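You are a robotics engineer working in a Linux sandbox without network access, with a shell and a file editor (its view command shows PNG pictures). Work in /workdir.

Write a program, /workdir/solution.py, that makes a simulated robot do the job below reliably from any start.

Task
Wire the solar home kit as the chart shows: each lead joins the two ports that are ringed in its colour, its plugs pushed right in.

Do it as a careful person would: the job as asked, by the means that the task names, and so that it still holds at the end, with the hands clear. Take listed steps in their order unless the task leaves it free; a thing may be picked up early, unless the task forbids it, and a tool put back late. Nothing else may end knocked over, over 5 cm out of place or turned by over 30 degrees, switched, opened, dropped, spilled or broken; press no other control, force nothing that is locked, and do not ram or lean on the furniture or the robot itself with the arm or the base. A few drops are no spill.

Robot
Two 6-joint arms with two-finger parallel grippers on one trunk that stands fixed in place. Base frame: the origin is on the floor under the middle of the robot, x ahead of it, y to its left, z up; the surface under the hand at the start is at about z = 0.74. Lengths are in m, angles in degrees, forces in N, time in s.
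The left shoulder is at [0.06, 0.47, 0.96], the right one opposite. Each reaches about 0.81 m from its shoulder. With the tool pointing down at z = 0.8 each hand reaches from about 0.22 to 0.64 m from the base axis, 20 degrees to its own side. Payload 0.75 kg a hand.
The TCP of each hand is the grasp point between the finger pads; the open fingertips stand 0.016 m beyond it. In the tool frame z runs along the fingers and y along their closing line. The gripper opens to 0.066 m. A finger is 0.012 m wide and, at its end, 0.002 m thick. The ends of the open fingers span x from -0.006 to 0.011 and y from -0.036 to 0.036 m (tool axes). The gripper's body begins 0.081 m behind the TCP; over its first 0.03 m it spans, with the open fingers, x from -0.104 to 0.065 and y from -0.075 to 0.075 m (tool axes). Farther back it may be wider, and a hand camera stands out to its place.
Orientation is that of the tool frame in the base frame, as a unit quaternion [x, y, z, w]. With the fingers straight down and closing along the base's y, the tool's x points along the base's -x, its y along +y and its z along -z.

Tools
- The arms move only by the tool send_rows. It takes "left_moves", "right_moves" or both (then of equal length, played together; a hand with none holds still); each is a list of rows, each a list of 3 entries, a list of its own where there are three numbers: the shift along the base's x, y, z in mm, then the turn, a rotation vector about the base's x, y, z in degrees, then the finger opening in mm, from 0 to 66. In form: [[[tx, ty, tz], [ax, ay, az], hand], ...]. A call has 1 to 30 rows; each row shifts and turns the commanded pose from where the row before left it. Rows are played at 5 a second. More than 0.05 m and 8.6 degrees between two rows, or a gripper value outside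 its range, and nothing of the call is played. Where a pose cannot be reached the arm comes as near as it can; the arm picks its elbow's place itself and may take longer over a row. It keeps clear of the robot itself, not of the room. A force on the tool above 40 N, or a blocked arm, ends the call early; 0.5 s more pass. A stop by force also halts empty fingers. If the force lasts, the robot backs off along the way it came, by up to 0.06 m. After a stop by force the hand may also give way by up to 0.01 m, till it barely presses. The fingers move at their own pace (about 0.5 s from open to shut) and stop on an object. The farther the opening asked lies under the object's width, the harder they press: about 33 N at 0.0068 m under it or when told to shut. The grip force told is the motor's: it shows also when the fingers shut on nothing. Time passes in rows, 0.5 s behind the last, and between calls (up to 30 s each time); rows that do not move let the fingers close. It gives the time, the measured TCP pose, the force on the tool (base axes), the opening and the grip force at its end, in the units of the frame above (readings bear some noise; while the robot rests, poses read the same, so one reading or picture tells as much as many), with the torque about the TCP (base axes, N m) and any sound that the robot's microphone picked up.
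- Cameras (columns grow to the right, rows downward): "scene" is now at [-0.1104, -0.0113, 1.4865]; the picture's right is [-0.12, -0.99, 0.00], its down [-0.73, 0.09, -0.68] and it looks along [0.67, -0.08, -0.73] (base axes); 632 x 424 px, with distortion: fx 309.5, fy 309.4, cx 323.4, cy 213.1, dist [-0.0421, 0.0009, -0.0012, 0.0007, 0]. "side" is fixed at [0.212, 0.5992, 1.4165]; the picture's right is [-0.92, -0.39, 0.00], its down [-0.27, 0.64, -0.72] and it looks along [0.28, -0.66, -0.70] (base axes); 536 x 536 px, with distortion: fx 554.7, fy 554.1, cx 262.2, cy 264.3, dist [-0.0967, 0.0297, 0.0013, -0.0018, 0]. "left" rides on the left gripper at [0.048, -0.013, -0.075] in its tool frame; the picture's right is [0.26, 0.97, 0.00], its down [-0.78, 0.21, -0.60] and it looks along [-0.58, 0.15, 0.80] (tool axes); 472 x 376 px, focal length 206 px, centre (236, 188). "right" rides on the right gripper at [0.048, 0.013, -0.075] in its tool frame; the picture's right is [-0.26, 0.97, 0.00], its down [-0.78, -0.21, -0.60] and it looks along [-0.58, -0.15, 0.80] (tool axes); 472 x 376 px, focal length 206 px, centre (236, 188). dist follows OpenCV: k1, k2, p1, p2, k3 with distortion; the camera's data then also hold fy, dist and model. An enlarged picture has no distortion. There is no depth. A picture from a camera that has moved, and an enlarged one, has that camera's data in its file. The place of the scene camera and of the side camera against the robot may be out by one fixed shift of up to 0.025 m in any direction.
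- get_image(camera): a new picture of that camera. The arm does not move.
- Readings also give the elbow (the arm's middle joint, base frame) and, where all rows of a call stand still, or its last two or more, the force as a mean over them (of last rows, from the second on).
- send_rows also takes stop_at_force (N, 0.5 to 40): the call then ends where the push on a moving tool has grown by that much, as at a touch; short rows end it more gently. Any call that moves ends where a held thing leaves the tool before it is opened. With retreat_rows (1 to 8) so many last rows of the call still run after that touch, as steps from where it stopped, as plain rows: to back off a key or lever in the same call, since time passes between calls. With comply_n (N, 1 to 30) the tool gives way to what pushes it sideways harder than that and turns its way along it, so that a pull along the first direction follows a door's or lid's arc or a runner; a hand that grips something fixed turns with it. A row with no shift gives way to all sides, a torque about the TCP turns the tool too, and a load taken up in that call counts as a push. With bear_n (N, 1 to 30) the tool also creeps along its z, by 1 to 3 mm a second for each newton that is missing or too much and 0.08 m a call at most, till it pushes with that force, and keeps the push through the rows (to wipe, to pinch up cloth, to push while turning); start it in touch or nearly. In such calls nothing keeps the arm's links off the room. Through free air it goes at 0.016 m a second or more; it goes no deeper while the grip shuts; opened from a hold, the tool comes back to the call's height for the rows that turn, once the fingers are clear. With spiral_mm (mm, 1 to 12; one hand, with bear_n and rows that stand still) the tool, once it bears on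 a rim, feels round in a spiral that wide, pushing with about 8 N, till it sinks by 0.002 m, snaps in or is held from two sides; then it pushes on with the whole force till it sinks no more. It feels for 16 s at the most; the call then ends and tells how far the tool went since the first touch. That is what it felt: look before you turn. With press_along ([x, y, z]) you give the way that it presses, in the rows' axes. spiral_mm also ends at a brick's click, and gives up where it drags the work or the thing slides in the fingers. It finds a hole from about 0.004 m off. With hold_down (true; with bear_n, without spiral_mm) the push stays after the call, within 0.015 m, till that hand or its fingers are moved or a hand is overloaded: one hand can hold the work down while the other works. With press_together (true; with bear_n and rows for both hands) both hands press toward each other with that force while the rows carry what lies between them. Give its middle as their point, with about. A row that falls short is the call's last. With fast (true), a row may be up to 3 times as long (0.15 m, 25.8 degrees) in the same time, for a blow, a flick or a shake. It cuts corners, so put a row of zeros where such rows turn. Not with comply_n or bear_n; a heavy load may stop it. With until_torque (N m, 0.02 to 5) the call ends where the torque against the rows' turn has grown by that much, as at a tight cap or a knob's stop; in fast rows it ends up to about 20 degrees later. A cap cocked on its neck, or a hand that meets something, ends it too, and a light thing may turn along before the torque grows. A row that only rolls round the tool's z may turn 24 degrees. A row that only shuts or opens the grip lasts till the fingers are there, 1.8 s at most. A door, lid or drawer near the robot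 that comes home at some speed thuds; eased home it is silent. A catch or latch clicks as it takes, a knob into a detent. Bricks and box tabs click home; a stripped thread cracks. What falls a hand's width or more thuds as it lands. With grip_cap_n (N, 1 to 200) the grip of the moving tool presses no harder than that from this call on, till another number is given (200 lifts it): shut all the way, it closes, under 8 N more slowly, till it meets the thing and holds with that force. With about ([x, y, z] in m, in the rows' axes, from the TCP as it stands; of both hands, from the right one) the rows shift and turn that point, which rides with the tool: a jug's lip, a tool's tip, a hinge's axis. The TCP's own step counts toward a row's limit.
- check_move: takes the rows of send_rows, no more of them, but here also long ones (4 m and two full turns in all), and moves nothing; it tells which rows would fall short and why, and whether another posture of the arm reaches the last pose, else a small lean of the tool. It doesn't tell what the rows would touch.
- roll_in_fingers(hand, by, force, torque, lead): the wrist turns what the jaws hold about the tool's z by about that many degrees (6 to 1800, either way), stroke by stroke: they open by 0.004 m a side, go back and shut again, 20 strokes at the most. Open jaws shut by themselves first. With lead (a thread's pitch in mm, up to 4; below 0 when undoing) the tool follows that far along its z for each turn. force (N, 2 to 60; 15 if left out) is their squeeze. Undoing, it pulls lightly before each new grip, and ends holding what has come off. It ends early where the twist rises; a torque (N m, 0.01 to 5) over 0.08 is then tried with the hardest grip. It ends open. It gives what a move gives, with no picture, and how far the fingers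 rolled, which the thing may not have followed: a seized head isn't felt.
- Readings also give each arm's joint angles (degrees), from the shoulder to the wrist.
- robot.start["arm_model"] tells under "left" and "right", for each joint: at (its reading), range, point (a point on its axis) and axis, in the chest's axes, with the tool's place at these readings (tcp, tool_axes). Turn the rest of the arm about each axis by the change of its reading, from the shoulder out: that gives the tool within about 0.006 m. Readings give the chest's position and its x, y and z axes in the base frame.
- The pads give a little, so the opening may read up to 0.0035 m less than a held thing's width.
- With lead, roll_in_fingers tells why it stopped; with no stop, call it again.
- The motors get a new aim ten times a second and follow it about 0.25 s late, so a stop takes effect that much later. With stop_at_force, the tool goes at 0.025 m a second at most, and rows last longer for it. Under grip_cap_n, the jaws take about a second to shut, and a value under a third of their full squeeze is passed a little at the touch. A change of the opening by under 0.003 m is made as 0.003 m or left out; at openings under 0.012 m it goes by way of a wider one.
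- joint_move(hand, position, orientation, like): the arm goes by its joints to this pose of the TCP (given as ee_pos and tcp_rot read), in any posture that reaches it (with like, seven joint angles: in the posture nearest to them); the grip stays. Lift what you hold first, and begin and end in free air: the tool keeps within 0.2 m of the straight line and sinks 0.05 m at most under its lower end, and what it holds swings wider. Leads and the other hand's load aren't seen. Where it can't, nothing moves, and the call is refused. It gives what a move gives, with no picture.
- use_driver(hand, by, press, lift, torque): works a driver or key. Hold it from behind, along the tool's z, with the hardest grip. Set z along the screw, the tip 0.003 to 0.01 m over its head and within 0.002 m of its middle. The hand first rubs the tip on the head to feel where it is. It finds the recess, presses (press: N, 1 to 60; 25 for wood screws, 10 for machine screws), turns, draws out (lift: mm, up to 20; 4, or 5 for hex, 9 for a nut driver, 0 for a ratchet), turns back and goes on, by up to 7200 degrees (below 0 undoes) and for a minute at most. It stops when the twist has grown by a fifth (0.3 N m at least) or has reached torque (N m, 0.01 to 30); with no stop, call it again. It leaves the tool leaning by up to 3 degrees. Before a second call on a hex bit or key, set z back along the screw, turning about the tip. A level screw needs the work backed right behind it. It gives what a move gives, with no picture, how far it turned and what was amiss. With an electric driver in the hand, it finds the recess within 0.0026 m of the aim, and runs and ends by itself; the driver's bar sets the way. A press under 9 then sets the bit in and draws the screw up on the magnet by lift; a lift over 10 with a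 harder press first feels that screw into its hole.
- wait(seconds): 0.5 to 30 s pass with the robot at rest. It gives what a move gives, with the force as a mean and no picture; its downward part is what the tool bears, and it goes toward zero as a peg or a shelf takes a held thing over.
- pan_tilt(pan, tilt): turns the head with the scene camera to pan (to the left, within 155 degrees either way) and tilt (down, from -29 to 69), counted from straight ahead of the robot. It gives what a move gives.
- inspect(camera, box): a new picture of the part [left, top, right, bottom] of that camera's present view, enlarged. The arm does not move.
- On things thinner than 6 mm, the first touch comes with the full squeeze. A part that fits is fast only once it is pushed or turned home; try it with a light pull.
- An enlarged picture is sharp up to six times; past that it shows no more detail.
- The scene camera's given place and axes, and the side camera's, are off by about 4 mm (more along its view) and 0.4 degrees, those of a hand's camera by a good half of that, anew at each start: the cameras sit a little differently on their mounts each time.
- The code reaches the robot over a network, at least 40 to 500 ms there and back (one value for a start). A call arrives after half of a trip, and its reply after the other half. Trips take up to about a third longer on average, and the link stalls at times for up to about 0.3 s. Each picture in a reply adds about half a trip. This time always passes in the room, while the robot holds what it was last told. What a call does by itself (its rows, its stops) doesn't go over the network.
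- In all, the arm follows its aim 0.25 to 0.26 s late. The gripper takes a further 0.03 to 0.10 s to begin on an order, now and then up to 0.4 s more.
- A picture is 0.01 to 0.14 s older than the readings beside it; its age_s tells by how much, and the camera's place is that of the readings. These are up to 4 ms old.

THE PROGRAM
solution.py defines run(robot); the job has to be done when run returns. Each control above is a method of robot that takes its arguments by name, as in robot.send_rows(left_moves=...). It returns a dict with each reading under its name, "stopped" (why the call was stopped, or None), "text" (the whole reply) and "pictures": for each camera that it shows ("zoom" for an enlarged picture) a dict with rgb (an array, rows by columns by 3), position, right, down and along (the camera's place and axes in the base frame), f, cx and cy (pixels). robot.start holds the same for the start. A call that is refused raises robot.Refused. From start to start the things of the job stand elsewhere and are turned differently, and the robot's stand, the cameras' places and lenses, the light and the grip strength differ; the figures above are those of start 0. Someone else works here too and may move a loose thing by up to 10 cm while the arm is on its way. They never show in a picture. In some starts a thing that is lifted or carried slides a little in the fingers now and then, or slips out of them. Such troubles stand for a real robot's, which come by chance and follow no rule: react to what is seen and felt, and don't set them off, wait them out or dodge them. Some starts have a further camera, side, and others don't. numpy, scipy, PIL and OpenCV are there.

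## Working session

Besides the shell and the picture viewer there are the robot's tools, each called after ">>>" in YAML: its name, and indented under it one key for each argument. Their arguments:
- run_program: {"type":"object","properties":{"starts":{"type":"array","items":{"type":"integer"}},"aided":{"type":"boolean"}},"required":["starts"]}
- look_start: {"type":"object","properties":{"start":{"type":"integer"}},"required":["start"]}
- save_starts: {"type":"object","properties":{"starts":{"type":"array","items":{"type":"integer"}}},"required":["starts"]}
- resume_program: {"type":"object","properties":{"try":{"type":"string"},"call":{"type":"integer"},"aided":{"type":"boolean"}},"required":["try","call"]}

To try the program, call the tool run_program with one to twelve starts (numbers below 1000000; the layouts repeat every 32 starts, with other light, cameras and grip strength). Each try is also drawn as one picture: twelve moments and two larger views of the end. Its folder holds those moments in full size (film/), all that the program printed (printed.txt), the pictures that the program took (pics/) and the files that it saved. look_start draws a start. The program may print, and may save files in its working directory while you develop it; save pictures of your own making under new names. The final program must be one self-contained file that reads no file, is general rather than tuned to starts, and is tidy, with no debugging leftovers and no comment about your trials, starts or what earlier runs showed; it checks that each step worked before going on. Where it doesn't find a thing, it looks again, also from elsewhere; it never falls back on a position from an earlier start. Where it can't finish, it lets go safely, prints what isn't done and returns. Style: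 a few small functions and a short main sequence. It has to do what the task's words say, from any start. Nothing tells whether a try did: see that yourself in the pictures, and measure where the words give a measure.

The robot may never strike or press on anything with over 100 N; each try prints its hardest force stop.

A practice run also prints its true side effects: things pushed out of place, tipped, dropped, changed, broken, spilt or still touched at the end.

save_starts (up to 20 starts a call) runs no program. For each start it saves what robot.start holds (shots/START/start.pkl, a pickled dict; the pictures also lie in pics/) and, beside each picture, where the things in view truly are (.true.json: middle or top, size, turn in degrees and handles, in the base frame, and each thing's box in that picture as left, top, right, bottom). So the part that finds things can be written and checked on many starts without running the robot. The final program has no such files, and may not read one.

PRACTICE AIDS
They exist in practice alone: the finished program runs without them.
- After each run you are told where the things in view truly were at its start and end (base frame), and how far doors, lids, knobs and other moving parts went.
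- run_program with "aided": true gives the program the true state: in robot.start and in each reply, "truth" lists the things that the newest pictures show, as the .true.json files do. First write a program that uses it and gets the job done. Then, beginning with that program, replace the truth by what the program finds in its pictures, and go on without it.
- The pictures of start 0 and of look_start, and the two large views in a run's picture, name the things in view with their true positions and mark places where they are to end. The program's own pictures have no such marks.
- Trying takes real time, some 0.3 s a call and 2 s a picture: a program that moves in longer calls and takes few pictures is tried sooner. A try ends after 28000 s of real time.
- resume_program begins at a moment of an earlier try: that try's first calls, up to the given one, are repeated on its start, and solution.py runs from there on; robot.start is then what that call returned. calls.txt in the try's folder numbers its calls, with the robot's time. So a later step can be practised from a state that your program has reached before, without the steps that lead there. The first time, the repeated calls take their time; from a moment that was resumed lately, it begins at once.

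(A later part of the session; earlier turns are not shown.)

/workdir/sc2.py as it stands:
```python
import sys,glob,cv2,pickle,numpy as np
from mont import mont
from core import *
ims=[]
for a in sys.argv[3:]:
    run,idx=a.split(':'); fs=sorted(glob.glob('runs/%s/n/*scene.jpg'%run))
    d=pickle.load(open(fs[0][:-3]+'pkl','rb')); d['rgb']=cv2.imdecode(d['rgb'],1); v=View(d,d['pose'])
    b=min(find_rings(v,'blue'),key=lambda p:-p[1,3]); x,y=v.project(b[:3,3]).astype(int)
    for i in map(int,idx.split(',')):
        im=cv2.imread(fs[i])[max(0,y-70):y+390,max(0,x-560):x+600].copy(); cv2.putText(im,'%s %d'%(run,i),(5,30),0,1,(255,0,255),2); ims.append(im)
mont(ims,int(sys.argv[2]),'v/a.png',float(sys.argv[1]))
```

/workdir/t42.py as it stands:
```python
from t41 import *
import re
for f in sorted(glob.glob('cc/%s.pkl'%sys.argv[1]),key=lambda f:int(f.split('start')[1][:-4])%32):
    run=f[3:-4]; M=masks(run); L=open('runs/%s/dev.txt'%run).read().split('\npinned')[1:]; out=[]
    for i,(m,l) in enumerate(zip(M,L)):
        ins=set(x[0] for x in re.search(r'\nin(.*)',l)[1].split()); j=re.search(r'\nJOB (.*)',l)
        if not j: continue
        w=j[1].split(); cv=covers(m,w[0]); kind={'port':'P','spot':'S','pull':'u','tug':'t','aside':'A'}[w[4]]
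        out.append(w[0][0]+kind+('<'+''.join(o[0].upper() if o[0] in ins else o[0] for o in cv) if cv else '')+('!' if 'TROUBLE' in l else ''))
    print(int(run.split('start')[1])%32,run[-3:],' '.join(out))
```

>>> run_program:
  starts: [344,376,408,440,195,169,205,238,176,252,189,211]

```text
start 344: the program ran to its end; ended at 1182 s after 977 calls; force stops 0; side effects: none; picture: runs/042_start344/film.png
truly, at the start (base frame, m): yellow test lead middle [0.334, -0.041, 0.743]; yellow plug middle [0.315, 0.129, 0.746], turned 3.0 degrees; yellow plug middle [0.369, -0.208, 0.746], turned -165.0 degrees; red test lead middle [0.41, 0.025, 0.744]; red plug middle [0.353, 0.183, 0.746], turned 12.0 degrees; red plug middle [0.423, -0.134, 0.746], turned 157.0 degrees; blue test lead middle [0.379, -0.139, 0.743]; blue plug middle [0.365, 0.031, 0.746], turned 6.0 degrees; blue plug middle [0.385, -0.309, 0.746], turned -179.0 degrees; green test lead middle [0.323, -0.122, 0.743]; green plug middle [0.301, 0.047, 0.746], turned 7.0 degrees; green plug middle [0.344, -0.291, 0.746], turned -175.0 degrees; white test lead middle [0.402, -0.044, 0.743]; white plug middle [0.406, 0.121, 0.746], turned 10.0 degrees; white plug middle [0.401, -0.211, 0.746], turned -166.0 degrees; wiring chart middle [0.633, -0.047, 0.904], turned -90.0 degrees
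truly, at the end (base frame, m): yellow test lead middle [0.333, 0.067, 0.756]; yellow plug middle [0.38, 0.184, 0.772], turned -55.0 degrees; yellow plug middle [0.438, -0.016, 0.772], turned -90.0 degrees; red test lead middle [0.278, 0.198, 0.743]; red plug middle [0.256, 0.366, 0.746], turned 1.0 degrees; red plug middle [0.279, 0.03, 0.746], turned 166.0 degrees; blue test lead middle [0.373, -0.122, 0.76]; blue plug middle [0.437, -0.082, 0.772], turned -92.0 degrees; blue plug middle [0.433, -0.216, 0.772], turned -174.0 degrees; green test lead middle [0.344, -0.187, 0.759]; green plug middle [0.438, -0.116, 0.773], turned -89.0 degrees; green plug middle [0.416, -0.29, 0.772], turned -111.0 degrees; white test lead middle [0.334, -0.228, 0.756]; white plug middle [0.437, -0.149, 0.772], turned -90.0 degrees; white plug middle [0.375, -0.357, 0.772], turned -128.0 degrees; lantern cell middle [0.251, -0.681, 0.756], turned -90.0 degrees
truly, parts that move: white flat box right front ear turns from 90 (shut) to 0 (open) degrees: -0 at the start, -0 to -0 on the way, -0 at the end
the white plug does not lie as it seemed to
Not done: the left red port has no plug right in.
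Not done: the right red port has no plug right in.

start 376: the program ran to its end; ended at 1149 s after 1020 calls; force stops 0; side effects: none; picture: runs/042_start376/film.png
truly, at the start (base frame, m): yellow test lead middle [0.334, -0.041, 0.743]; yellow plug middle [0.315, 0.129, 0.746], turned 3.0 degrees; yellow plug middle [0.369, -0.208, 0.746], turned -165.0 degrees; red test lead middle [0.41, 0.025, 0.744]; red plug middle [0.353, 0.183, 0.746], turned 12.0 degrees; red plug middle [0.423, -0.134, 0.746], turned 157.0 degrees; blue test lead middle [0.379, -0.139, 0.743]; blue plug middle [0.365, 0.031, 0.746], turned 6.0 degrees; blue plug middle [0.385, -0.309, 0.746], turned -179.0 degrees; green test lead middle [0.323, -0.122, 0.743]; green plug middle [0.301, 0.047, 0.746], turned 7.0 degrees; green plug middle [0.344, -0.291, 0.746], turned -175.0 degrees; white test lead middle [0.402, -0.044, 0.743]; white plug middle [0.406, 0.121, 0.746], turned 10.0 degrees; white plug middle [0.401, -0.211, 0.746], turned -166.0 degrees; wiring chart middle [0.633, -0.047, 0.904], turned -90.0 degrees
truly, at the end (base frame, m): yellow test lead middle [0.334, 0.061, 0.756]; yellow plug middle [0.38, 0.184, 0.772], turned -55.0 degrees; yellow plug middle [0.438, -0.017, 0.772], turned -90.0 degrees; red test lead middle [0.421, -0.044, 0.765]; red plug middle [0.431, 0.07, 0.773], turned -82.0 degrees; red plug middle [0.425, -0.184, 0.756], turned 124.0 degrees; blue test lead middle [0.346, -0.14, 0.756]; blue plug middle [0.434, -0.082, 0.771], turned -91.0 degrees; blue plug middle [0.433, -0.216, 0.772], turned -96.0 degrees; green test lead middle [0.343, -0.19, 0.759]; green plug middle [0.438, -0.116, 0.772], turned -90.0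 degrees; green plug middle [0.415, -0.291, 0.772], turned -110.0 degrees; white test lead middle [0.335, -0.227, 0.755]; white plug middle [0.437, -0.149, 0.771], turned -90.0 degrees; white plug middle [0.375, -0.357, 0.772], turned -128.0 degrees; lantern cell middle [0.251, -0.681, 0.756], turned -90.0 degrees
truly, parts that move: white flat box right front ear turns from 90 (shut) to 0 (open) degrees: -0 at the start, -0 to -0 on the way, -0 at the end
something keeps the fingers off the plug
Not done: the right red port has no plug right in.
Not done: the left blue port has no plug right in.

start 408: the program ran to its end; ended at 1239 s after 1062 calls; force stops 0; side effects: none; picture: runs/042_start408/film.png
truly, at the start (base frame, m): yellow test lead middle [0.334, -0.041, 0.743]; yellow plug middle [0.315, 0.129, 0.746], turned 3.0 degrees; yellow plug middle [0.369, -0.208, 0.746], turned -165.0 degrees; red test lead middle [0.41, 0.025, 0.744]; red plug middle [0.353, 0.183, 0.746], turned 12.0 degrees; red plug middle [0.423, -0.134, 0.746], turned 157.0 degrees; blue test lead middle [0.379, -0.139, 0.743]; blue plug middle [0.365, 0.031, 0.746], turned 6.0 degrees; blue plug middle [0.385, -0.309, 0.746], turned -179.0 degrees; green test lead middle [0.323, -0.122, 0.743]; green plug middle [0.301, 0.047, 0.746], turned 7.0 degrees; green plug middle [0.344, -0.291, 0.746], turned -175.0 degrees; white test lead middle [0.402, -0.044, 0.743]; white plug middle [0.406, 0.121, 0.746], turned 10.0 degrees; white plug middle [0.401, -0.211, 0.746], turned -166.0 degrees; wiring chart middle [0.633, -0.047, 0.904], turned -90.0 degrees
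truly, at the end (base frame, m): yellow test lead middle [0.338, 0.053, 0.766]; yellow plug middle [0.38, 0.184, 0.772], turned -55.0 degrees; yellow plug middle [0.438, -0.017, 0.772], turned -90.0 degrees; red test lead middle [0.353, 0.019, 0.768]; red plug middle [0.431, 0.071, 0.773], turned -83.0 degrees; red plug middle [0.438, -0.049, 0.772], turned 92.0 degrees; blue test lead middle [0.347, -0.155, 0.759]; blue plug middle [0.438, -0.083, 0.772], turned -89.0 degrees; blue plug middle [0.433, -0.216, 0.772], turned -96.0 degrees; green test lead middle [0.346, -0.181, 0.761]; green plug middle [0.437, -0.116, 0.773], turned -90.0 degrees; green plug middle [0.415, -0.29, 0.772], turned -112.0 degrees; white test lead middle [0.334, -0.228, 0.756]; white plug middle [0.437, -0.149, 0.772], turned -90.0 degrees; white plug middle [0.375, -0.357, 0.772], turned -128.0 degrees; lantern cell middle [0.251, -0.681, 0.756], turned -90.0 degrees
truly, parts that move: white flat box right front ear turns from 90 (shut) to 0 (open) degrees: -0 at the start, -0 to -0 on the way, -0 at the end
stopped in row 4 (right hand): the held thing left the tool; the commanded pose is now the measured one
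the fingers have not closed on the blue plug alone
something keeps the fingers off the plug
something keeps the fingers off the plug
something keeps the fingers off the plug
something keeps the fingers off the plug
something keeps the fingers off the plug
something keeps the fingers off the plug
something keeps the fingers off the plug

start 440: the program ran to its end; ended at 2045 s after 1749 calls; force stops 1, the hardest at 47 N; side effects: hk red lead is still touched; picture: runs/042_start440/film.png
truly, at the start (base frame, m): yellow test lead middle [0.334, -0.041, 0.743]; yellow plug middle [0.315, 0.129, 0.746], turned 3.0 degrees; yellow plug middle [0.369, -0.208, 0.746], turned -165.0 degrees; red test lead middle [0.41, 0.025, 0.744]; red plug middle [0.353, 0.183, 0.746], turned 12.0 degrees; red plug middle [0.423, -0.134, 0.746], turned 157.0 degrees; blue test lead middle [0.379, -0.139, 0.743]; blue plug middle [0.365, 0.031, 0.746], turned 6.0 degrees; blue plug middle [0.385, -0.309, 0.746], turned -179.0 degrees; green test lead middle [0.323, -0.122, 0.743]; green plug middle [0.301, 0.047, 0.746], turned 7.0 degrees; green plug middle [0.344, -0.291, 0.746], turned -175.0 degrees; white test lead middle [0.402, -0.044, 0.743]; white plug middle [0.406, 0.121, 0.746], turned 10.0 degrees; white plug middle [0.401, -0.211, 0.746], turned -166.0 degrees; wiring chart middle [0.633, -0.047, 0.904], turned -90.0 degrees
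truly, at the end (base frame, m): yellow test lead middle [0.336, 0.06, 0.753]; yellow plug middle [0.38, 0.184, 0.771], turned -55.0 degrees; yellow plug middle [0.438, -0.016, 0.772], turned -91.0 degrees; red test lead middle [0.219, 0.554, 0.963]; red plug middle [0.204, 0.551, 0.881], turned 44.0 degrees; red plug middle [0.223, 0.555, 0.869], turned 65.0 degrees; blue test lead middle [0.348, -0.137, 0.756]; blue plug middle [0.437, -0.081, 0.772], turned -93.0 degrees; blue plug middle [0.433, -0.216, 0.772], turned -96.0 degrees; green test lead middle [0.342, -0.189, 0.757]; green plug middle [0.436, -0.116, 0.77], turned -90.0 degrees; green plug middle [0.415, -0.291, 0.772], turned -110.0 degrees; white test lead middle [0.344, -0.22, 0.758]; white plug middle [0.437, -0.149, 0.772], turned -90.0 degrees; white plug middle [0.375, -0.357, 0.772], turned -128.0 degrees; lantern cell middle [0.251, -0.681, 0.756], turned -90.0 degrees
truly, parts that move: white flat box right front ear turns from 90 (shut) to 0 (open) degrees: -0 at the start, -0 to -0 on the way, -0 at the end
the white plug is not seen in the fingers
the white plug does not lie as it seemed to
something keeps the fingers off the plug
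something keeps the fingers off the plug
something keeps the fingers off the plug
something keeps the fingers off the plug
the white plug does not line up with its port
the red plug does not go in
stopped in row 6 (left hand): the force on the tool passed its limit at 47 N (the readings are from after the stop); the commanded pose is now the measured one
the red plug does not lie as it seemed to
the red plug does not lie as it seemed to
the red plug does not lie as it seemed to
the red plug does not lie as it seemed to
the red plug does not lie as it seemed to
the red plug does not lie as it seemed to
the red plug does not lie as it seemed to
the red plug does not lie as it seemed to
Not done: the left red port has no plug right in.
Not done: the right red port has no plug right in.
Not done: the left green port has no plug right in.

start 195: the program ran to its end; ended at 1522 s after 1132 calls; force stops 0; side effects: none; picture: runs/042_start195/film.png
truly, at the start (base frame, m): yellow test lead middle [0.432, -0.045, 0.743]; yellow plug middle [0.416, 0.125, 0.746], turned 5.0 degrees; yellow plug middle [0.447, -0.215, 0.746], turned -175.0 degrees; red test lead middle [0.376, -0.01, 0.743]; red plug middle [0.364, 0.16, 0.746], turned 4.0 degrees; red plug middle [0.402, -0.178, 0.746], turned -164.0 degrees; blue test lead middle [0.47, -0.143, 0.743]; blue plug middle [0.465, 0.028, 0.746], turned 2.0 degrees; blue plug middle [0.474, -0.313, 0.746], turned -178.0 degrees; green test lead middle [0.387, -0.147, 0.743]; green plug middle [0.414, 0.022, 0.746], turned -9.0 degrees; green plug middle [0.36, -0.315, 0.746], turned 172.0 degrees; white test lead middle [0.508, -0.055, 0.743]; white plug middle [0.498, 0.115, 0.746], turned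 3.0 degrees; white plug middle [0.517, -0.225, 0.746], turned -177.0 degrees
truly, at the end (base frame, m): yellow test lead middle [0.433, 0.07, 0.756]; yellow plug middle [0.48, 0.185, 0.772], turned -56.0 degrees; yellow plug middle [0.537, -0.016, 0.772], turned -90.0 degrees; red test lead middle [0.381, 0.182, 0.744]; red plug middle [0.359, 0.35, 0.746], turned 0.0 degrees; red plug middle [0.378, 0.017, 0.746], turned 163.0 degrees; blue test lead middle [0.447, -0.139, 0.757]; blue plug middle [0.538, -0.082, 0.772], turned -90.0 degrees; blue plug middle [0.533, -0.216, 0.772], turned -96.0 degrees; green test lead middle [0.443, -0.189, 0.759]; green plug middle [0.537, -0.116, 0.772], turned -89.0 degrees; green plug middle [0.516, -0.291, 0.772], turned -110.0 degrees; white test lead middle [0.435, -0.227, 0.756]; white plug middle [0.537, -0.148, 0.772], turned -91.0 degrees; white plug middle [0.476, -0.357, 0.772], turned -128.0 degrees; lantern cell middle [0.352, -0.68, 0.756], turned -90.0 degrees
truly, parts that move: white flat box right front ear turns from 90 (shut) to 0 (open) degrees: -0 at the start, -0 to -0 on the way, -0 at the end
something holds the right hand back
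the white plug does not line up with its port
something keeps the fingers off the plug
there is no room to lay the yellow plug flat
there is no room to lay the yellow plug flat
Not done: the left red port has no plug right in.
Not done: the right red port has no plug right in.

start 169: the program ran to its end; ended at 795 s after 714 calls; force stops 0; side effects: none; picture: runs/042_start169/film.png
truly, at the start (base frame, m): yellow test lead middle [0.396, 0.096, 0.743]; yellow plug middle [0.391, 0.266, 0.746], turned 1.0 degrees; yellow plug middle [0.399, -0.075, 0.746], turned -178.0 degrees; red test lead middle [0.325, 0.1, 0.744]; red plug middle [0.341, 0.268, 0.746], turned -13.0 degrees; red plug middle [0.333, -0.069, 0.746], turned -180.0 degrees; blue test lead middle [0.414, -0.056, 0.743]; blue plug middle [0.419, 0.115, 0.746], turned -2.0 degrees; blue plug middle [0.407, -0.227, 0.746], turned 178.0 degrees; green test lead middle [0.329, 0.007, 0.743]; green plug middle [0.357, 0.173, 0.746], turned -2.0 degrees; green plug middle [0.308, -0.161, 0.746], turned 177.0 degrees; white test lead middle [0.458, 0.048, 0.743]; white plug middle [0.448, 0.218, 0.746], turned 3.0 degrees; white plug middle [0.467, -0.122, 0.746], turned -177.0 degrees; wiring chart middle [0.691, -0.018, 0.904], turned -91.0 degrees
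truly, at the end (base frame, m): yellow test lead middle [0.384, 0.162, 0.756]; yellow plug middle [0.43, 0.284, 0.771], turned -55.0 degrees; yellow plug middle [0.488, 0.083, 0.772], turned -90.0 degrees; red test lead middle [0.395, 0.106, 0.756]; red plug middle [0.481, 0.171, 0.772], turned -82.0 degrees; red plug middle [0.488, 0.051, 0.771], turned -90.0 degrees; blue test lead middle [0.397, -0.039, 0.757]; blue plug middle [0.488, 0.018, 0.772], turned -90.0 degrees; blue plug middle [0.482, -0.116, 0.772], turned -97.0 degrees; green test lead middle [0.394, -0.089, 0.759]; green plug middle [0.488, -0.016, 0.772], turned -90.0 degrees; green plug middle [0.466, -0.191, 0.772], turned -110.0 degrees; white test lead middle [0.384, -0.129, 0.756]; white plug middle [0.488, -0.049, 0.772], turned -90.0 degrees; white plug middle [0.425, -0.257, 0.772], turned -128.0 degrees; lantern cell middle [0.301, -0.581, 0.756], turned -90.0 degrees

start 205: the program ran to its end; ended at 1336 s after 972 calls; force stops 0; side effects: none; picture: runs/042_start205/film.png
truly, at the start (base frame, m): yellow test lead middle [0.473, 0.167, 0.743]; yellow plug middle [0.462, 0.337, 0.746], turned 0.0 degrees; yellow plug middle [0.453, 0.003, 0.746], turned 157.0 degrees; red test lead middle [0.392, 0.16, 0.743]; red plug middle [0.39, 0.329, 0.746], turned -8.0 degrees; red plug middle [0.393, -0.008, 0.746], turned 170.0 degrees; blue test lead middle [0.467, 0.066, 0.743]; blue plug middle [0.429, 0.231, 0.746], turned 19.0 degrees; blue plug middle [0.474, -0.104, 0.746], turned -178.0 degrees; green test lead middle [0.373, 0.068, 0.744]; green plug middle [0.403, 0.236, 0.746], turned -7.0 degrees; green plug middle [0.352, -0.1, 0.746], turned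 178.0 degrees; white test lead middle [0.498, 0.133, 0.743]; white plug middle [0.497, 0.303, 0.746], turned 0.0 degrees; white plug middle [0.497, -0.038, 0.746], turned -180.0 degrees; wiring chart middle [0.742, 0.058, 0.904], turned -89.0 degrees
truly, at the end (base frame, m): yellow test lead middle [0.434, 0.266, 0.756]; yellow plug middle [0.48, 0.384, 0.772], turned -55.0 degrees; yellow plug middle [0.538, 0.184, 0.772], turned -90.0 degrees; red test lead middle [0.445, 0.212, 0.755]; red plug middle [0.531, 0.271, 0.771], turned -83.0 degrees; red plug middle [0.537, 0.151, 0.771], turned -90.0 degrees; blue test lead middle [0.448, 0.063, 0.756]; blue plug middle [0.538, 0.118, 0.772], turned -91.0 degrees; blue plug middle [0.532, -0.016, 0.772], turned -97.0 degrees; green test lead middle [0.454, 0.032, 0.759]; green plug middle [0.537, 0.086, 0.772], turned -94.0 degrees; green plug middle [0.515, -0.089, 0.772], turned -113.0 degrees; white test lead middle [0.395, -0.015, 0.753]; white plug middle [0.366, 0.145, 0.747], turned 7.0 degrees; white plug middle [0.476, -0.156, 0.772], turned -128.0 degrees; dimmer board middle [0.365, -0.557, 0.777], turned -90.0 degrees
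truly, parts that move: white flat box right front ear turns from 90 (shut) to 0 (open) degrees: -0 at the start, -0 to -0 on the way, -0 at the end
something holds the right hand back
the fingers have not closed on the white plug alone
the fingers have not closed on the white plug alone
the fingers have not closed on the white plug alone
the fingers have not closed on the white plug alone
the white plug is not seen in the fingers
Not done: the left white port has no plug right in.

start 238: the program ran to its end; ended at 1513 s after 936 calls; force stops 0; side effects: none; picture: runs/042_start238/film.png
truly, at the start (base frame, m): yellow test lead middle [0.325, -0.038, 0.743]; yellow plug middle [0.308, 0.132, 0.746], turned 5.0 degrees; yellow plug middle [0.341, -0.208, 0.746], turned -175.0 degrees; red test lead middle [0.253, -0.026, 0.744]; red plug middle [0.24, 0.144, 0.746], turned 4.0 degrees; red plug middle [0.267, -0.197, 0.746], turned -170.0 degrees; blue test lead middle [0.369, -0.122, 0.743]; blue plug middle [0.367, 0.049, 0.746], turned 0.0 degrees; blue plug middle [0.369, -0.292, 0.746], turned -180.0 degrees; green test lead middle [0.284, -0.202, 0.743]; green plug middle [0.236, -0.039, 0.746], turned 6.0 degrees; green plug middle [0.337, -0.365, 0.746], turned -164.0 degrees; white test lead middle [0.383, -0.049, 0.743]; white plug middle [0.381, 0.122, 0.746], turned 0.0 degrees; white plug middle [0.383, -0.219, 0.746], turned -180.0 degrees; wiring chart middle [0.62, -0.202, 0.904], turned -90.0 degrees
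truly, at the end (base frame, m): yellow test lead middle [0.334, 0.062, 0.756]; yellow plug middle [0.38, 0.184, 0.772], turned -55.0 degrees; yellow plug middle [0.438, -0.017, 0.772], turned -90.0 degrees; red test lead middle [0.311, 0.17, 0.743]; red plug middle [0.33, 0.339, 0.746], turned -4.0 degrees; red plug middle [0.265, 0.009, 0.747], turned 150.0 degrees; blue test lead middle [0.356, -0.121, 0.757]; blue plug middle [0.437, -0.081, 0.772], turned -94.0 degrees; blue plug middle [0.433, -0.216, 0.772], turned -97.0 degrees; green test lead middle [0.344, -0.189, 0.757]; green plug middle [0.438, -0.115, 0.772], turned -90.0 degrees; green plug middle [0.416, -0.291, 0.772], turned -110.0 degrees; white test lead middle [0.334, -0.229, 0.755]; white plug middle [0.437, -0.149, 0.772], turned -90.0 degrees; white plug middle [0.375, -0.357, 0.771], turned -128.0 degrees; lantern cell middle [0.251, -0.681, 0.756], turned -90.0 degrees
truly, parts that move: white flat box right front ear turns from 90 (shut) to 0 (open) degrees: -0 at the start, -0 to -0 on the way, -0 at the end
the white plug does not line up with its port
something holds the left hand back
Not done: the left red port has no plug right in.
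Not done: the right red port has no plug right in.

start 176: the program ran to its end; ended at 848 s after 722 calls; force stops 0; side effects: none; picture: runs/042_start176/film.png
truly, at the start (base frame, m): yellow test lead middle [0.436, 0.111, 0.744]; yellow plug middle [0.41, 0.271, 0.746], turned -13.0 degrees; yellow plug middle [0.47, -0.042, 0.746], turned 165.0 degrees; red test lead middle [0.304, 0.042, 0.743]; red plug middle [0.292, 0.212, 0.746], turned 5.0 degrees; red plug middle [0.313, -0.128, 0.746], turned -176.0 degrees; blue test lead middle [0.386, 0.077, 0.743]; blue plug middle [0.363, 0.246, 0.746], turned 7.0 degrees; blue plug middle [0.407, -0.093, 0.746], turned -173.0 degrees; green test lead middle [0.331, -0.047, 0.743]; green plug middle [0.291, 0.119, 0.746], turned 13.0 degrees; green plug middle [0.37, -0.214, 0.746], turned -167.0 degrees; white test lead middle [0.449, 0.033, 0.743]; white plug middle [0.447, 0.203, 0.746], turned 2.0 degrees; white plug middle [0.447, -0.138, 0.746], turned -180.0 degrees; wiring chart middle [0.668, 0.062, 0.904], turned -89.0 degrees
truly, at the end (base frame, m): yellow test lead middle [0.384, 0.162, 0.756]; yellow plug middle [0.43, 0.284, 0.772], turned -55.0 degrees; yellow plug middle [0.488, 0.084, 0.772], turned -90.0 degrees; red test lead middle [0.395, 0.106, 0.757]; red plug middle [0.481, 0.171, 0.771], turned -82.0 degrees; red plug middle [0.488, 0.051, 0.772], turned -91.0 degrees; blue test lead middle [0.397, -0.043, 0.757]; blue plug middle [0.488, 0.018, 0.772], turned -90.0 degrees; blue plug middle [0.483, -0.116, 0.772], turned -96.0 degrees; green test lead middle [0.393, -0.09, 0.76]; green plug middle [0.488, -0.016, 0.772], turned -90.0 degrees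; green plug middle [0.465, -0.191, 0.772], turned -110.0 degrees; white test lead middle [0.384, -0.128, 0.756]; white plug middle [0.488, -0.049, 0.772], turned -90.0 degrees; white plug middle [0.425, -0.257, 0.772], turned -128.0 degrees; lantern cell middle [0.301, -0.581, 0.756], turned -90.0 degrees
truly, parts that move: white flat box right front ear turns from 90 (shut) to 0 (open) degrees: -0 at the start, -0 to -0 on the way, -0 at the end
something keeps the fingers off the plug

start 252: the program ran to its end; ended at 1063 s after 837 calls; force stops 0; side effects: none; picture: runs/042_start252/film.png
truly, at the start (base frame, m): yellow test lead middle [0.39, 0.128, 0.743]; yellow plug middle [0.395, 0.299, 0.746], turned -2.0 degrees; yellow plug middle [0.383, -0.042, 0.746], turned 178.0 degrees; red test lead middle [0.315, 0.071, 0.743]; red plug middle [0.3, 0.241, 0.746], turned 5.0 degrees; red plug middle [0.328, -0.1, 0.746], turned -175.0 degrees; blue test lead middle [0.411, -0.028, 0.743]; blue plug middle [0.414, 0.143, 0.746], turned -1.0 degrees; blue plug middle [0.393, -0.197, 0.746], turned 168.0 degrees; green test lead middle [0.433, -0.124, 0.744]; green plug middle [0.468, 0.043, 0.746], turned -10.0 degrees; green plug middle [0.393, -0.29, 0.746], turned 166.0 degrees; white test lead middle [0.455, 0.028, 0.743]; white plug middle [0.452, 0.198, 0.746], turned 1.0 degrees; white plug middle [0.457, -0.143, 0.746], turned 179.0 degrees; wiring chart middle [0.667, -0.025, 0.904], turned -95.0 degrees
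truly, at the end (base frame, m): yellow test lead middle [0.384, 0.161, 0.756]; yellow plug middle [0.43, 0.284, 0.772], turned -55.0 degrees; yellow plug middle [0.488, 0.084, 0.772], turned -90.0 degrees; red test lead middle [0.394, 0.106, 0.756]; red plug middle [0.481, 0.171, 0.771], turned -82.0 degrees; red plug middle [0.488, 0.051, 0.772], turned -90.0 degrees; blue test lead middle [0.398, -0.039, 0.755]; blue plug middle [0.487, 0.017, 0.771], turned -88.0 degrees; blue plug middle [0.483, -0.116, 0.772], turned -96.0 degrees; green test lead middle [0.393, -0.09, 0.758]; green plug middle [0.488, -0.015, 0.772], turned -90.0 degrees; green plug middle [0.466, -0.19, 0.772], turned -110.0 degrees; white test lead middle [0.384, -0.128, 0.756]; white plug middle [0.487, -0.048, 0.772], turned -90.0 degrees; white plug middle [0.426, -0.256, 0.772], turned -128.0 degrees; lantern cell middle [0.302, -0.58, 0.756], turned -90.0 degrees
the blue plug is not seen in the fingers
something keeps the fingers off the plug
something keeps the fingers off the plug

start 189: the program ran to its end; ended at 1234 s after 965 calls; force stops 2, the hardest at 54 N; side effects: none; picture: runs/042_start189/film.png
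truly, at the start (base frame, m): yellow test lead middle [0.386, 0.062, 0.743]; yellow plug middle [0.387, 0.233, 0.746], turned 0.0 degrees; yellow plug middle [0.384, -0.108, 0.746], turned 180.0 degrees; red test lead middle [0.326, 0.115, 0.743]; red plug middle [0.321, 0.286, 0.746], turned 0.0 degrees; red plug middle [0.335, -0.055, 0.746], turned -176.0 degrees; blue test lead middle [0.417, 0.003, 0.743]; blue plug middle [0.416, 0.174, 0.746], turned 0.0 degrees; blue plug middle [0.417, -0.167, 0.746], turned -180.0 degrees; green test lead middle [0.323, -0.065, 0.743]; green plug middle [0.355, 0.103, 0.746], turned -11.0 degrees; green plug middle [0.289, -0.232, 0.746], turned 169.0 degrees; white test lead middle [0.459, 0.008, 0.743]; white plug middle [0.463, 0.178, 0.746], turned -2.0 degrees; white plug middle [0.453, -0.163, 0.746], turned 178.0 degrees; wiring chart middle [0.684, 0.047, 0.904], turned -90.0 degrees
truly, at the end (base frame, m): yellow test lead middle [0.383, 0.169, 0.756]; yellow plug middle [0.43, 0.284, 0.772], turned -55.0 degrees; yellow plug middle [0.488, 0.084, 0.772], turned -90.0 degrees; red test lead middle [0.325, 0.311, 0.743]; red plug middle [0.309, 0.48, 0.746], turned 3.0 degrees; red plug middle [0.338, 0.143, 0.746], turned 175.0 degrees; blue test lead middle [0.397, -0.042, 0.757]; blue plug middle [0.488, 0.018, 0.772], turned -90.0 degrees; blue plug middle [0.483, -0.116, 0.772], turned -96.0 degrees; green test lead middle [0.394, -0.089, 0.759]; green plug middle [0.488, -0.016, 0.772], turned -90.0 degrees; green plug middle [0.466, -0.191, 0.772], turned -110.0 degrees; white test lead middle [0.384, -0.128, 0.756]; white plug middle [0.487, -0.049, 0.772], turned -90.0 degrees; white plug middle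 [0.425, -0.257, 0.772], turned -128.0 degrees; lantern cell middle [0.301, -0.581, 0.756], turned -90.0 degrees
truly, parts that move: white flat box right front ear turns from 90 (shut) to 0 (open) degrees: -0 at the start, -0 to -0 on the way, -0 at the end
something keeps the fingers off the plug
stopped in row 10 (left hand): the force on the tool passed its limit at 54 N (the readings are from after the stop); the commanded pose is now the measured one
stopped in row 4 (left hand): the force on the tool passed its limit at 48 N (the readings are from after the stop); the commanded pose is now the measured one
Not done: the left red port has no plug right in.
Not done: the right red port has no plug right in.

start 211: the program ran to its end; ended at 817 s after 667 calls; force stops 0; side effects: none; picture: runs/042_start211/film.png
truly, at the start (base frame, m): yellow test lead middle [0.321, -0.008, 0.743]; yellow plug middle [0.308, 0.162, 0.746], turned 7.0 degrees; yellow plug middle [0.334, -0.179, 0.746], turned -168.0 degrees; red test lead middle [0.258, 0.015, 0.743]; red plug middle [0.274, 0.185, 0.746], turned -6.0 degrees; red plug middle [0.241, -0.155, 0.746], turned 174.0 degrees; blue test lead middle [0.357, -0.144, 0.744]; blue plug middle [0.361, 0.025, 0.746], turned 2.0 degrees; blue plug middle [0.343, -0.314, 0.746], turned 177.0 degrees; green test lead middle [0.349, -0.146, 0.743]; green plug middle [0.297, 0.016, 0.746], turned 20.0 degrees; green plug middle [0.382, -0.314, 0.746], turned -172.0 degrees; white test lead middle [0.389, -0.049, 0.743]; white plug middle [0.386, 0.121, 0.746], turned 1.0 degrees; white plug middle [0.392, -0.22, 0.746], turned -179.0 degrees; wiring chart middle [0.633, -0.09, 0.904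], turned -87.0 degrees
truly, at the end (base frame, m): yellow test lead middle [0.379, -0.003, 0.757]; yellow plug middle [0.438, -0.016, 0.771], turned -91.0 degrees; yellow plug middle [0.401, -0.083, 0.746], turned 19.0 degrees; red test lead middle [0.354, 0.031, 0.758]; red plug middle [0.431, 0.071, 0.772], turned -82.0 degrees; red plug middle [0.437, -0.048, 0.772], turned -94.0 degrees; blue test lead middle [0.347, -0.144, 0.757]; blue plug middle [0.438, -0.083, 0.772], turned -90.0 degrees; blue plug middle [0.433, -0.216, 0.772], turned -96.0 degrees; green test lead middle [0.343, -0.19, 0.759]; green plug middle [0.438, -0.116, 0.772], turned -90.0 degrees; green plug middle [0.415, -0.291, 0.772], turned -110.0 degrees; white test lead middle [0.334, -0.228, 0.756]; white plug middle [0.437, -0.149, 0.772], turned -90.0 degrees; white plug middle [0.375, -0.357, 0.772], turned -128.0 degrees; lantern cell middle [0.251, -0.681, 0.756], turned -90.0 degrees
truly, parts that move: white flat box right front ear turns from 90 (shut) to 0 (open) degrees: -0 at the start, -0 to -0 on the way, -0 at the end
Not done: the left yellow port has no plug right in.
```

```bash
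cd /workdir; mkdir -p v8; cp core.py arm.py job.py v8/; timeout 550 python3 t40.py 'runs/042*'; python3 t42.py '042*'
```

```text
3 195 wP! wP wP bu<W bP bP bP rA gP<r gP! rA gP yu<BG yP yP! yP! yP ru ru<Y ru<Y ru<Y ru<Y ru<Y ru<Y ru<Y ru<Y ru<Y ru<Y ru<Y
9 169 wP wP bu<W bP bP rA gP<r gP yu<BG yP yP ru ru rP rP
13 205 wP wS! bA<W wP! wP! yA bP bP gP gP yu rA<B yP yP rP rP wt<BG bP<G wu<G wu wS wP! wP! wP
14 238 wP! wP wP bu<W bP bP gu! rA<g gP yA<B gP yP yP ru<YG ru<Y ru<Y ru<Y ru<Y ru<Y ru<Y ru<Y ru ru<Y ru<Y ru<Y
16 176 yA wP<y wP! bA<W yA wP bS bP bP gu<W gS gP gP yP yP rP rP
19 211 wP wP bu<gW bP bP gu<BW gu<yBW gP gP yS<BGW yP<BGW rP rP yt<RBGW
24 344 rA wP<r wP! rA<y bA<W wP gu<W gP gP bP bP yu<GW yP yP ru<Y ru<Y ru<Y ru<Y ru<Y ru<Y ru<Y ru<Y ru<Y ru<Y ru<Y ru<Y
24 376 rA wP<r wP bu<W bP bP! yA<W bt bP bP gu<BW gP gP bP<G bP<G bP<G bP<G bP<G rP yP yP
24 408 rA wP<r wP! wP bu<W bP bP! gA<BW! bP! bP! yA<BW gu<BW! gu<BW! bt gu<BW! gu<BW! gu<BW gP bP<G bP<G gP<B yP yP rP<Y rt<Y rP<Y rS<Y rP<Y
24 440 rA wP<r wP wP! wP! wP bu<W bP bP! bt bP gu<yBW! yA<BgW! yA<BgW! gu<yBW gP gP gP wP<BG! gP gP gP gP gP wP<G ru rP! rP rP yu<RBGW yu<R yu<R yu<R! yP yP rP! rP! rP! rP! rP! rP! rP! rP!
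28 252 gA wP wP bu<gW bS bP! bP bP gu<BW gS gP gP yu<B! yu<B! yu<B yP yP ru rP rP
29 189 wP wP bu<W bS<y bP bP rA gP<r gP! rA gP yu<BG yP yP rP<Y! ru<Y ru<Y ru<Y ru<Y ru<Y ru<Y ru<Y ru<Y ru<Y ru<Y ru<Y
```

```bash
cd /workdir && grep -h "felt\|^TROUBLE\|shut" runs/042_start205/dev.txt | grep -B3 "closed on" | cut -c1-70 | head -16; python3 summ.py runs/042_start376 | tail -9 | cut -c1-200; grep "^in " runs/042_start376/dev.txt | tail -9; grep "^JOB\|^loose\|^pinned" runs/042_start211/dev.txt | tail -16 | cut -c1-150
```

```text
  shut 0.0148 33.1
  felt 0.0 0.1 [0.3, 0.6, -0.4] 2.0
  shut 0.0 0.0
TROUBLE carry the fingers have not closed on the white plug alone
--
  shut 0.0118 33.3
  felt 0.0014 3.2 [-0.7, -0.6, 4.7] 0.0
  shut 0.0 25.4
TROUBLE carry the fingers have not closed on the white plug alone
  felt 0.0004 1.3 [-3.5, -3.8, 0.6] 0.0
  shut 0.0002 0.6
TROUBLE carry the fingers have not closed on the white plug alone
--
  shut 0.0148 33.2
  felt 0.0 14.5 [-1.3, -2.5, 1.0] 0.0
  shut 0.0 14.4
green right 20 0 port -33 0 c1.1 | plug [1.0, 1.0, 1.0] dn 2 op 0.012 | piv -0.4 held 0.82 port 0.11 gaps 8 -0.5,0.4 | push ['15:8.!']
blue right 20 0 port 0 0 c1.6 | plug [0.85, 0.84, 0.91] dn 2 op 0.012 | piv -0.2 held 0.75 port 0.34 gaps 12 -0.3,0.3 | push ['24:3.7', '24:8.1!'] NB unsnapped [ 3.4  0.4  0.7 -0.1 -1.6  0.3]
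blue right 20 0 port 0 0 c1.5 | plug [0.87, 0.9, 0.86] dn 1 op 0.0118 | piv -2.7 held 0.66 port 0.39 gaps 5 0.5,-0.3 | push ['18:8.7!']
blue right 20 0 port 0 0 c1.5 | plug [0.87, 0.93, 0.87] dn 1 op 0.012 | piv -0.8 held 0.72 port 0.33 gaps 14 -0.4,-0.2 | push ['30:8.', '30:8.5', '30:7.7!'] NB unsnapped [ 5.7  0.5  0.7 -0.3 -0.5  0. 
blue right 20 0 port 0 0 c1.6 | plug [0.88, 0.88, 0.89] dn 1 op 0.0118 | piv -3.1 held 0.75 port 0.35 gaps 5 -0.1,0.6 | push ['15:8.3!']
blue right 20 0 port 0 0 c1.6 | plug [0.91, 0.9, 0.85] dn 1 op 0.0118 | piv 2.1 held 0.59 port 0.36 gaps 5 0.1,-0.5 | push ['15:8.7!']
red right 30 -16 port 155 16 c11.4 | plug [1.0, 1.0, 1.0] dn 1 op 0.0127 | piv 2.4 held 0.73 port 0.36 gaps 5 0.5,0.6 | push ['24:8.8!']
yellow left 30 0 port 66 0 c1.5 | plug [1.0, 1.0, 1.0] dn 2 op 0.0118 | piv -0.9 held 0.79 port 0.36 gaps 6 -0.4,0.4 | push ['24:9.3!']
yellow left 20 0 port 275 0 c1.1 | plug [1.0, 1.0, 1.0] dn 2 op 0.0118 | piv -1.1 held 0.76 port 0.45 gaps 5 -0.2,0.2 | push ['18:10.1!']
in b1:-4.3 b-1:0.6 g1:0.4 g-1:0.9 w1:-0.3 w-1:0.2
in b1:-3.6 b-1:0.6 g1:0.5 g-1:0.9 w1:-0.2 w-1:0.2
in b1:-3.3 b-1:0.6 g1:0.5 g-1:0.9 w1:-0.3 w-1:0.2
in b1:-3.5 b-1:0.6 g1:0.5 g-1:0.8 w1:-0.2 w-1:0.1
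in b1:-3.4 b-1:0.6 g1:0.5 g-1:0.8 w1:-0.2 w-1:0.2
in b1:-4.2 b-1:0.6 g1:0.5 g-1:0.8 w1:-0.2 w-1:0.1
in r1:0.9 b1:-4.1 b-1:0.6 g1:0.4 g-1:0.8 w1:-0.3 w-1:0.1
in y-1:0.4 r1:0.9 b1:-4.1 b-1:0.6 g1:0.4 g-1:0.8 w1:-0.2 w-1:0.1
in y1:0.4 y-1:0.5 r1:1.0 b1:-4.1 b-1:0.6 g1:0.4 g-1:0.8 w1:-0.3 w-1:0.1
pinned
loose r:244,-165,-93,c0.0
JOB red right 20 -8 port 33 0 c2.1
pinned
loose
loose
loose
loose
loose
JOB yellow right 20 0 tug c11.9
pinned
loose y:404,-75,-71,c3.9
loose y:404,-75,-71,c3.9
loose y:404,-75,-71,c3.9
loose y:404,-75,-71,c3.9
loose y:404,-75,-71,c3.9
```

```bash
cd /workdir && python3 sc2.py 0.42 3 042_start211:8,9,10,11,14 042_start205:1,2,3,4 042_start376:13,14,17
```

```text
(no output)
```

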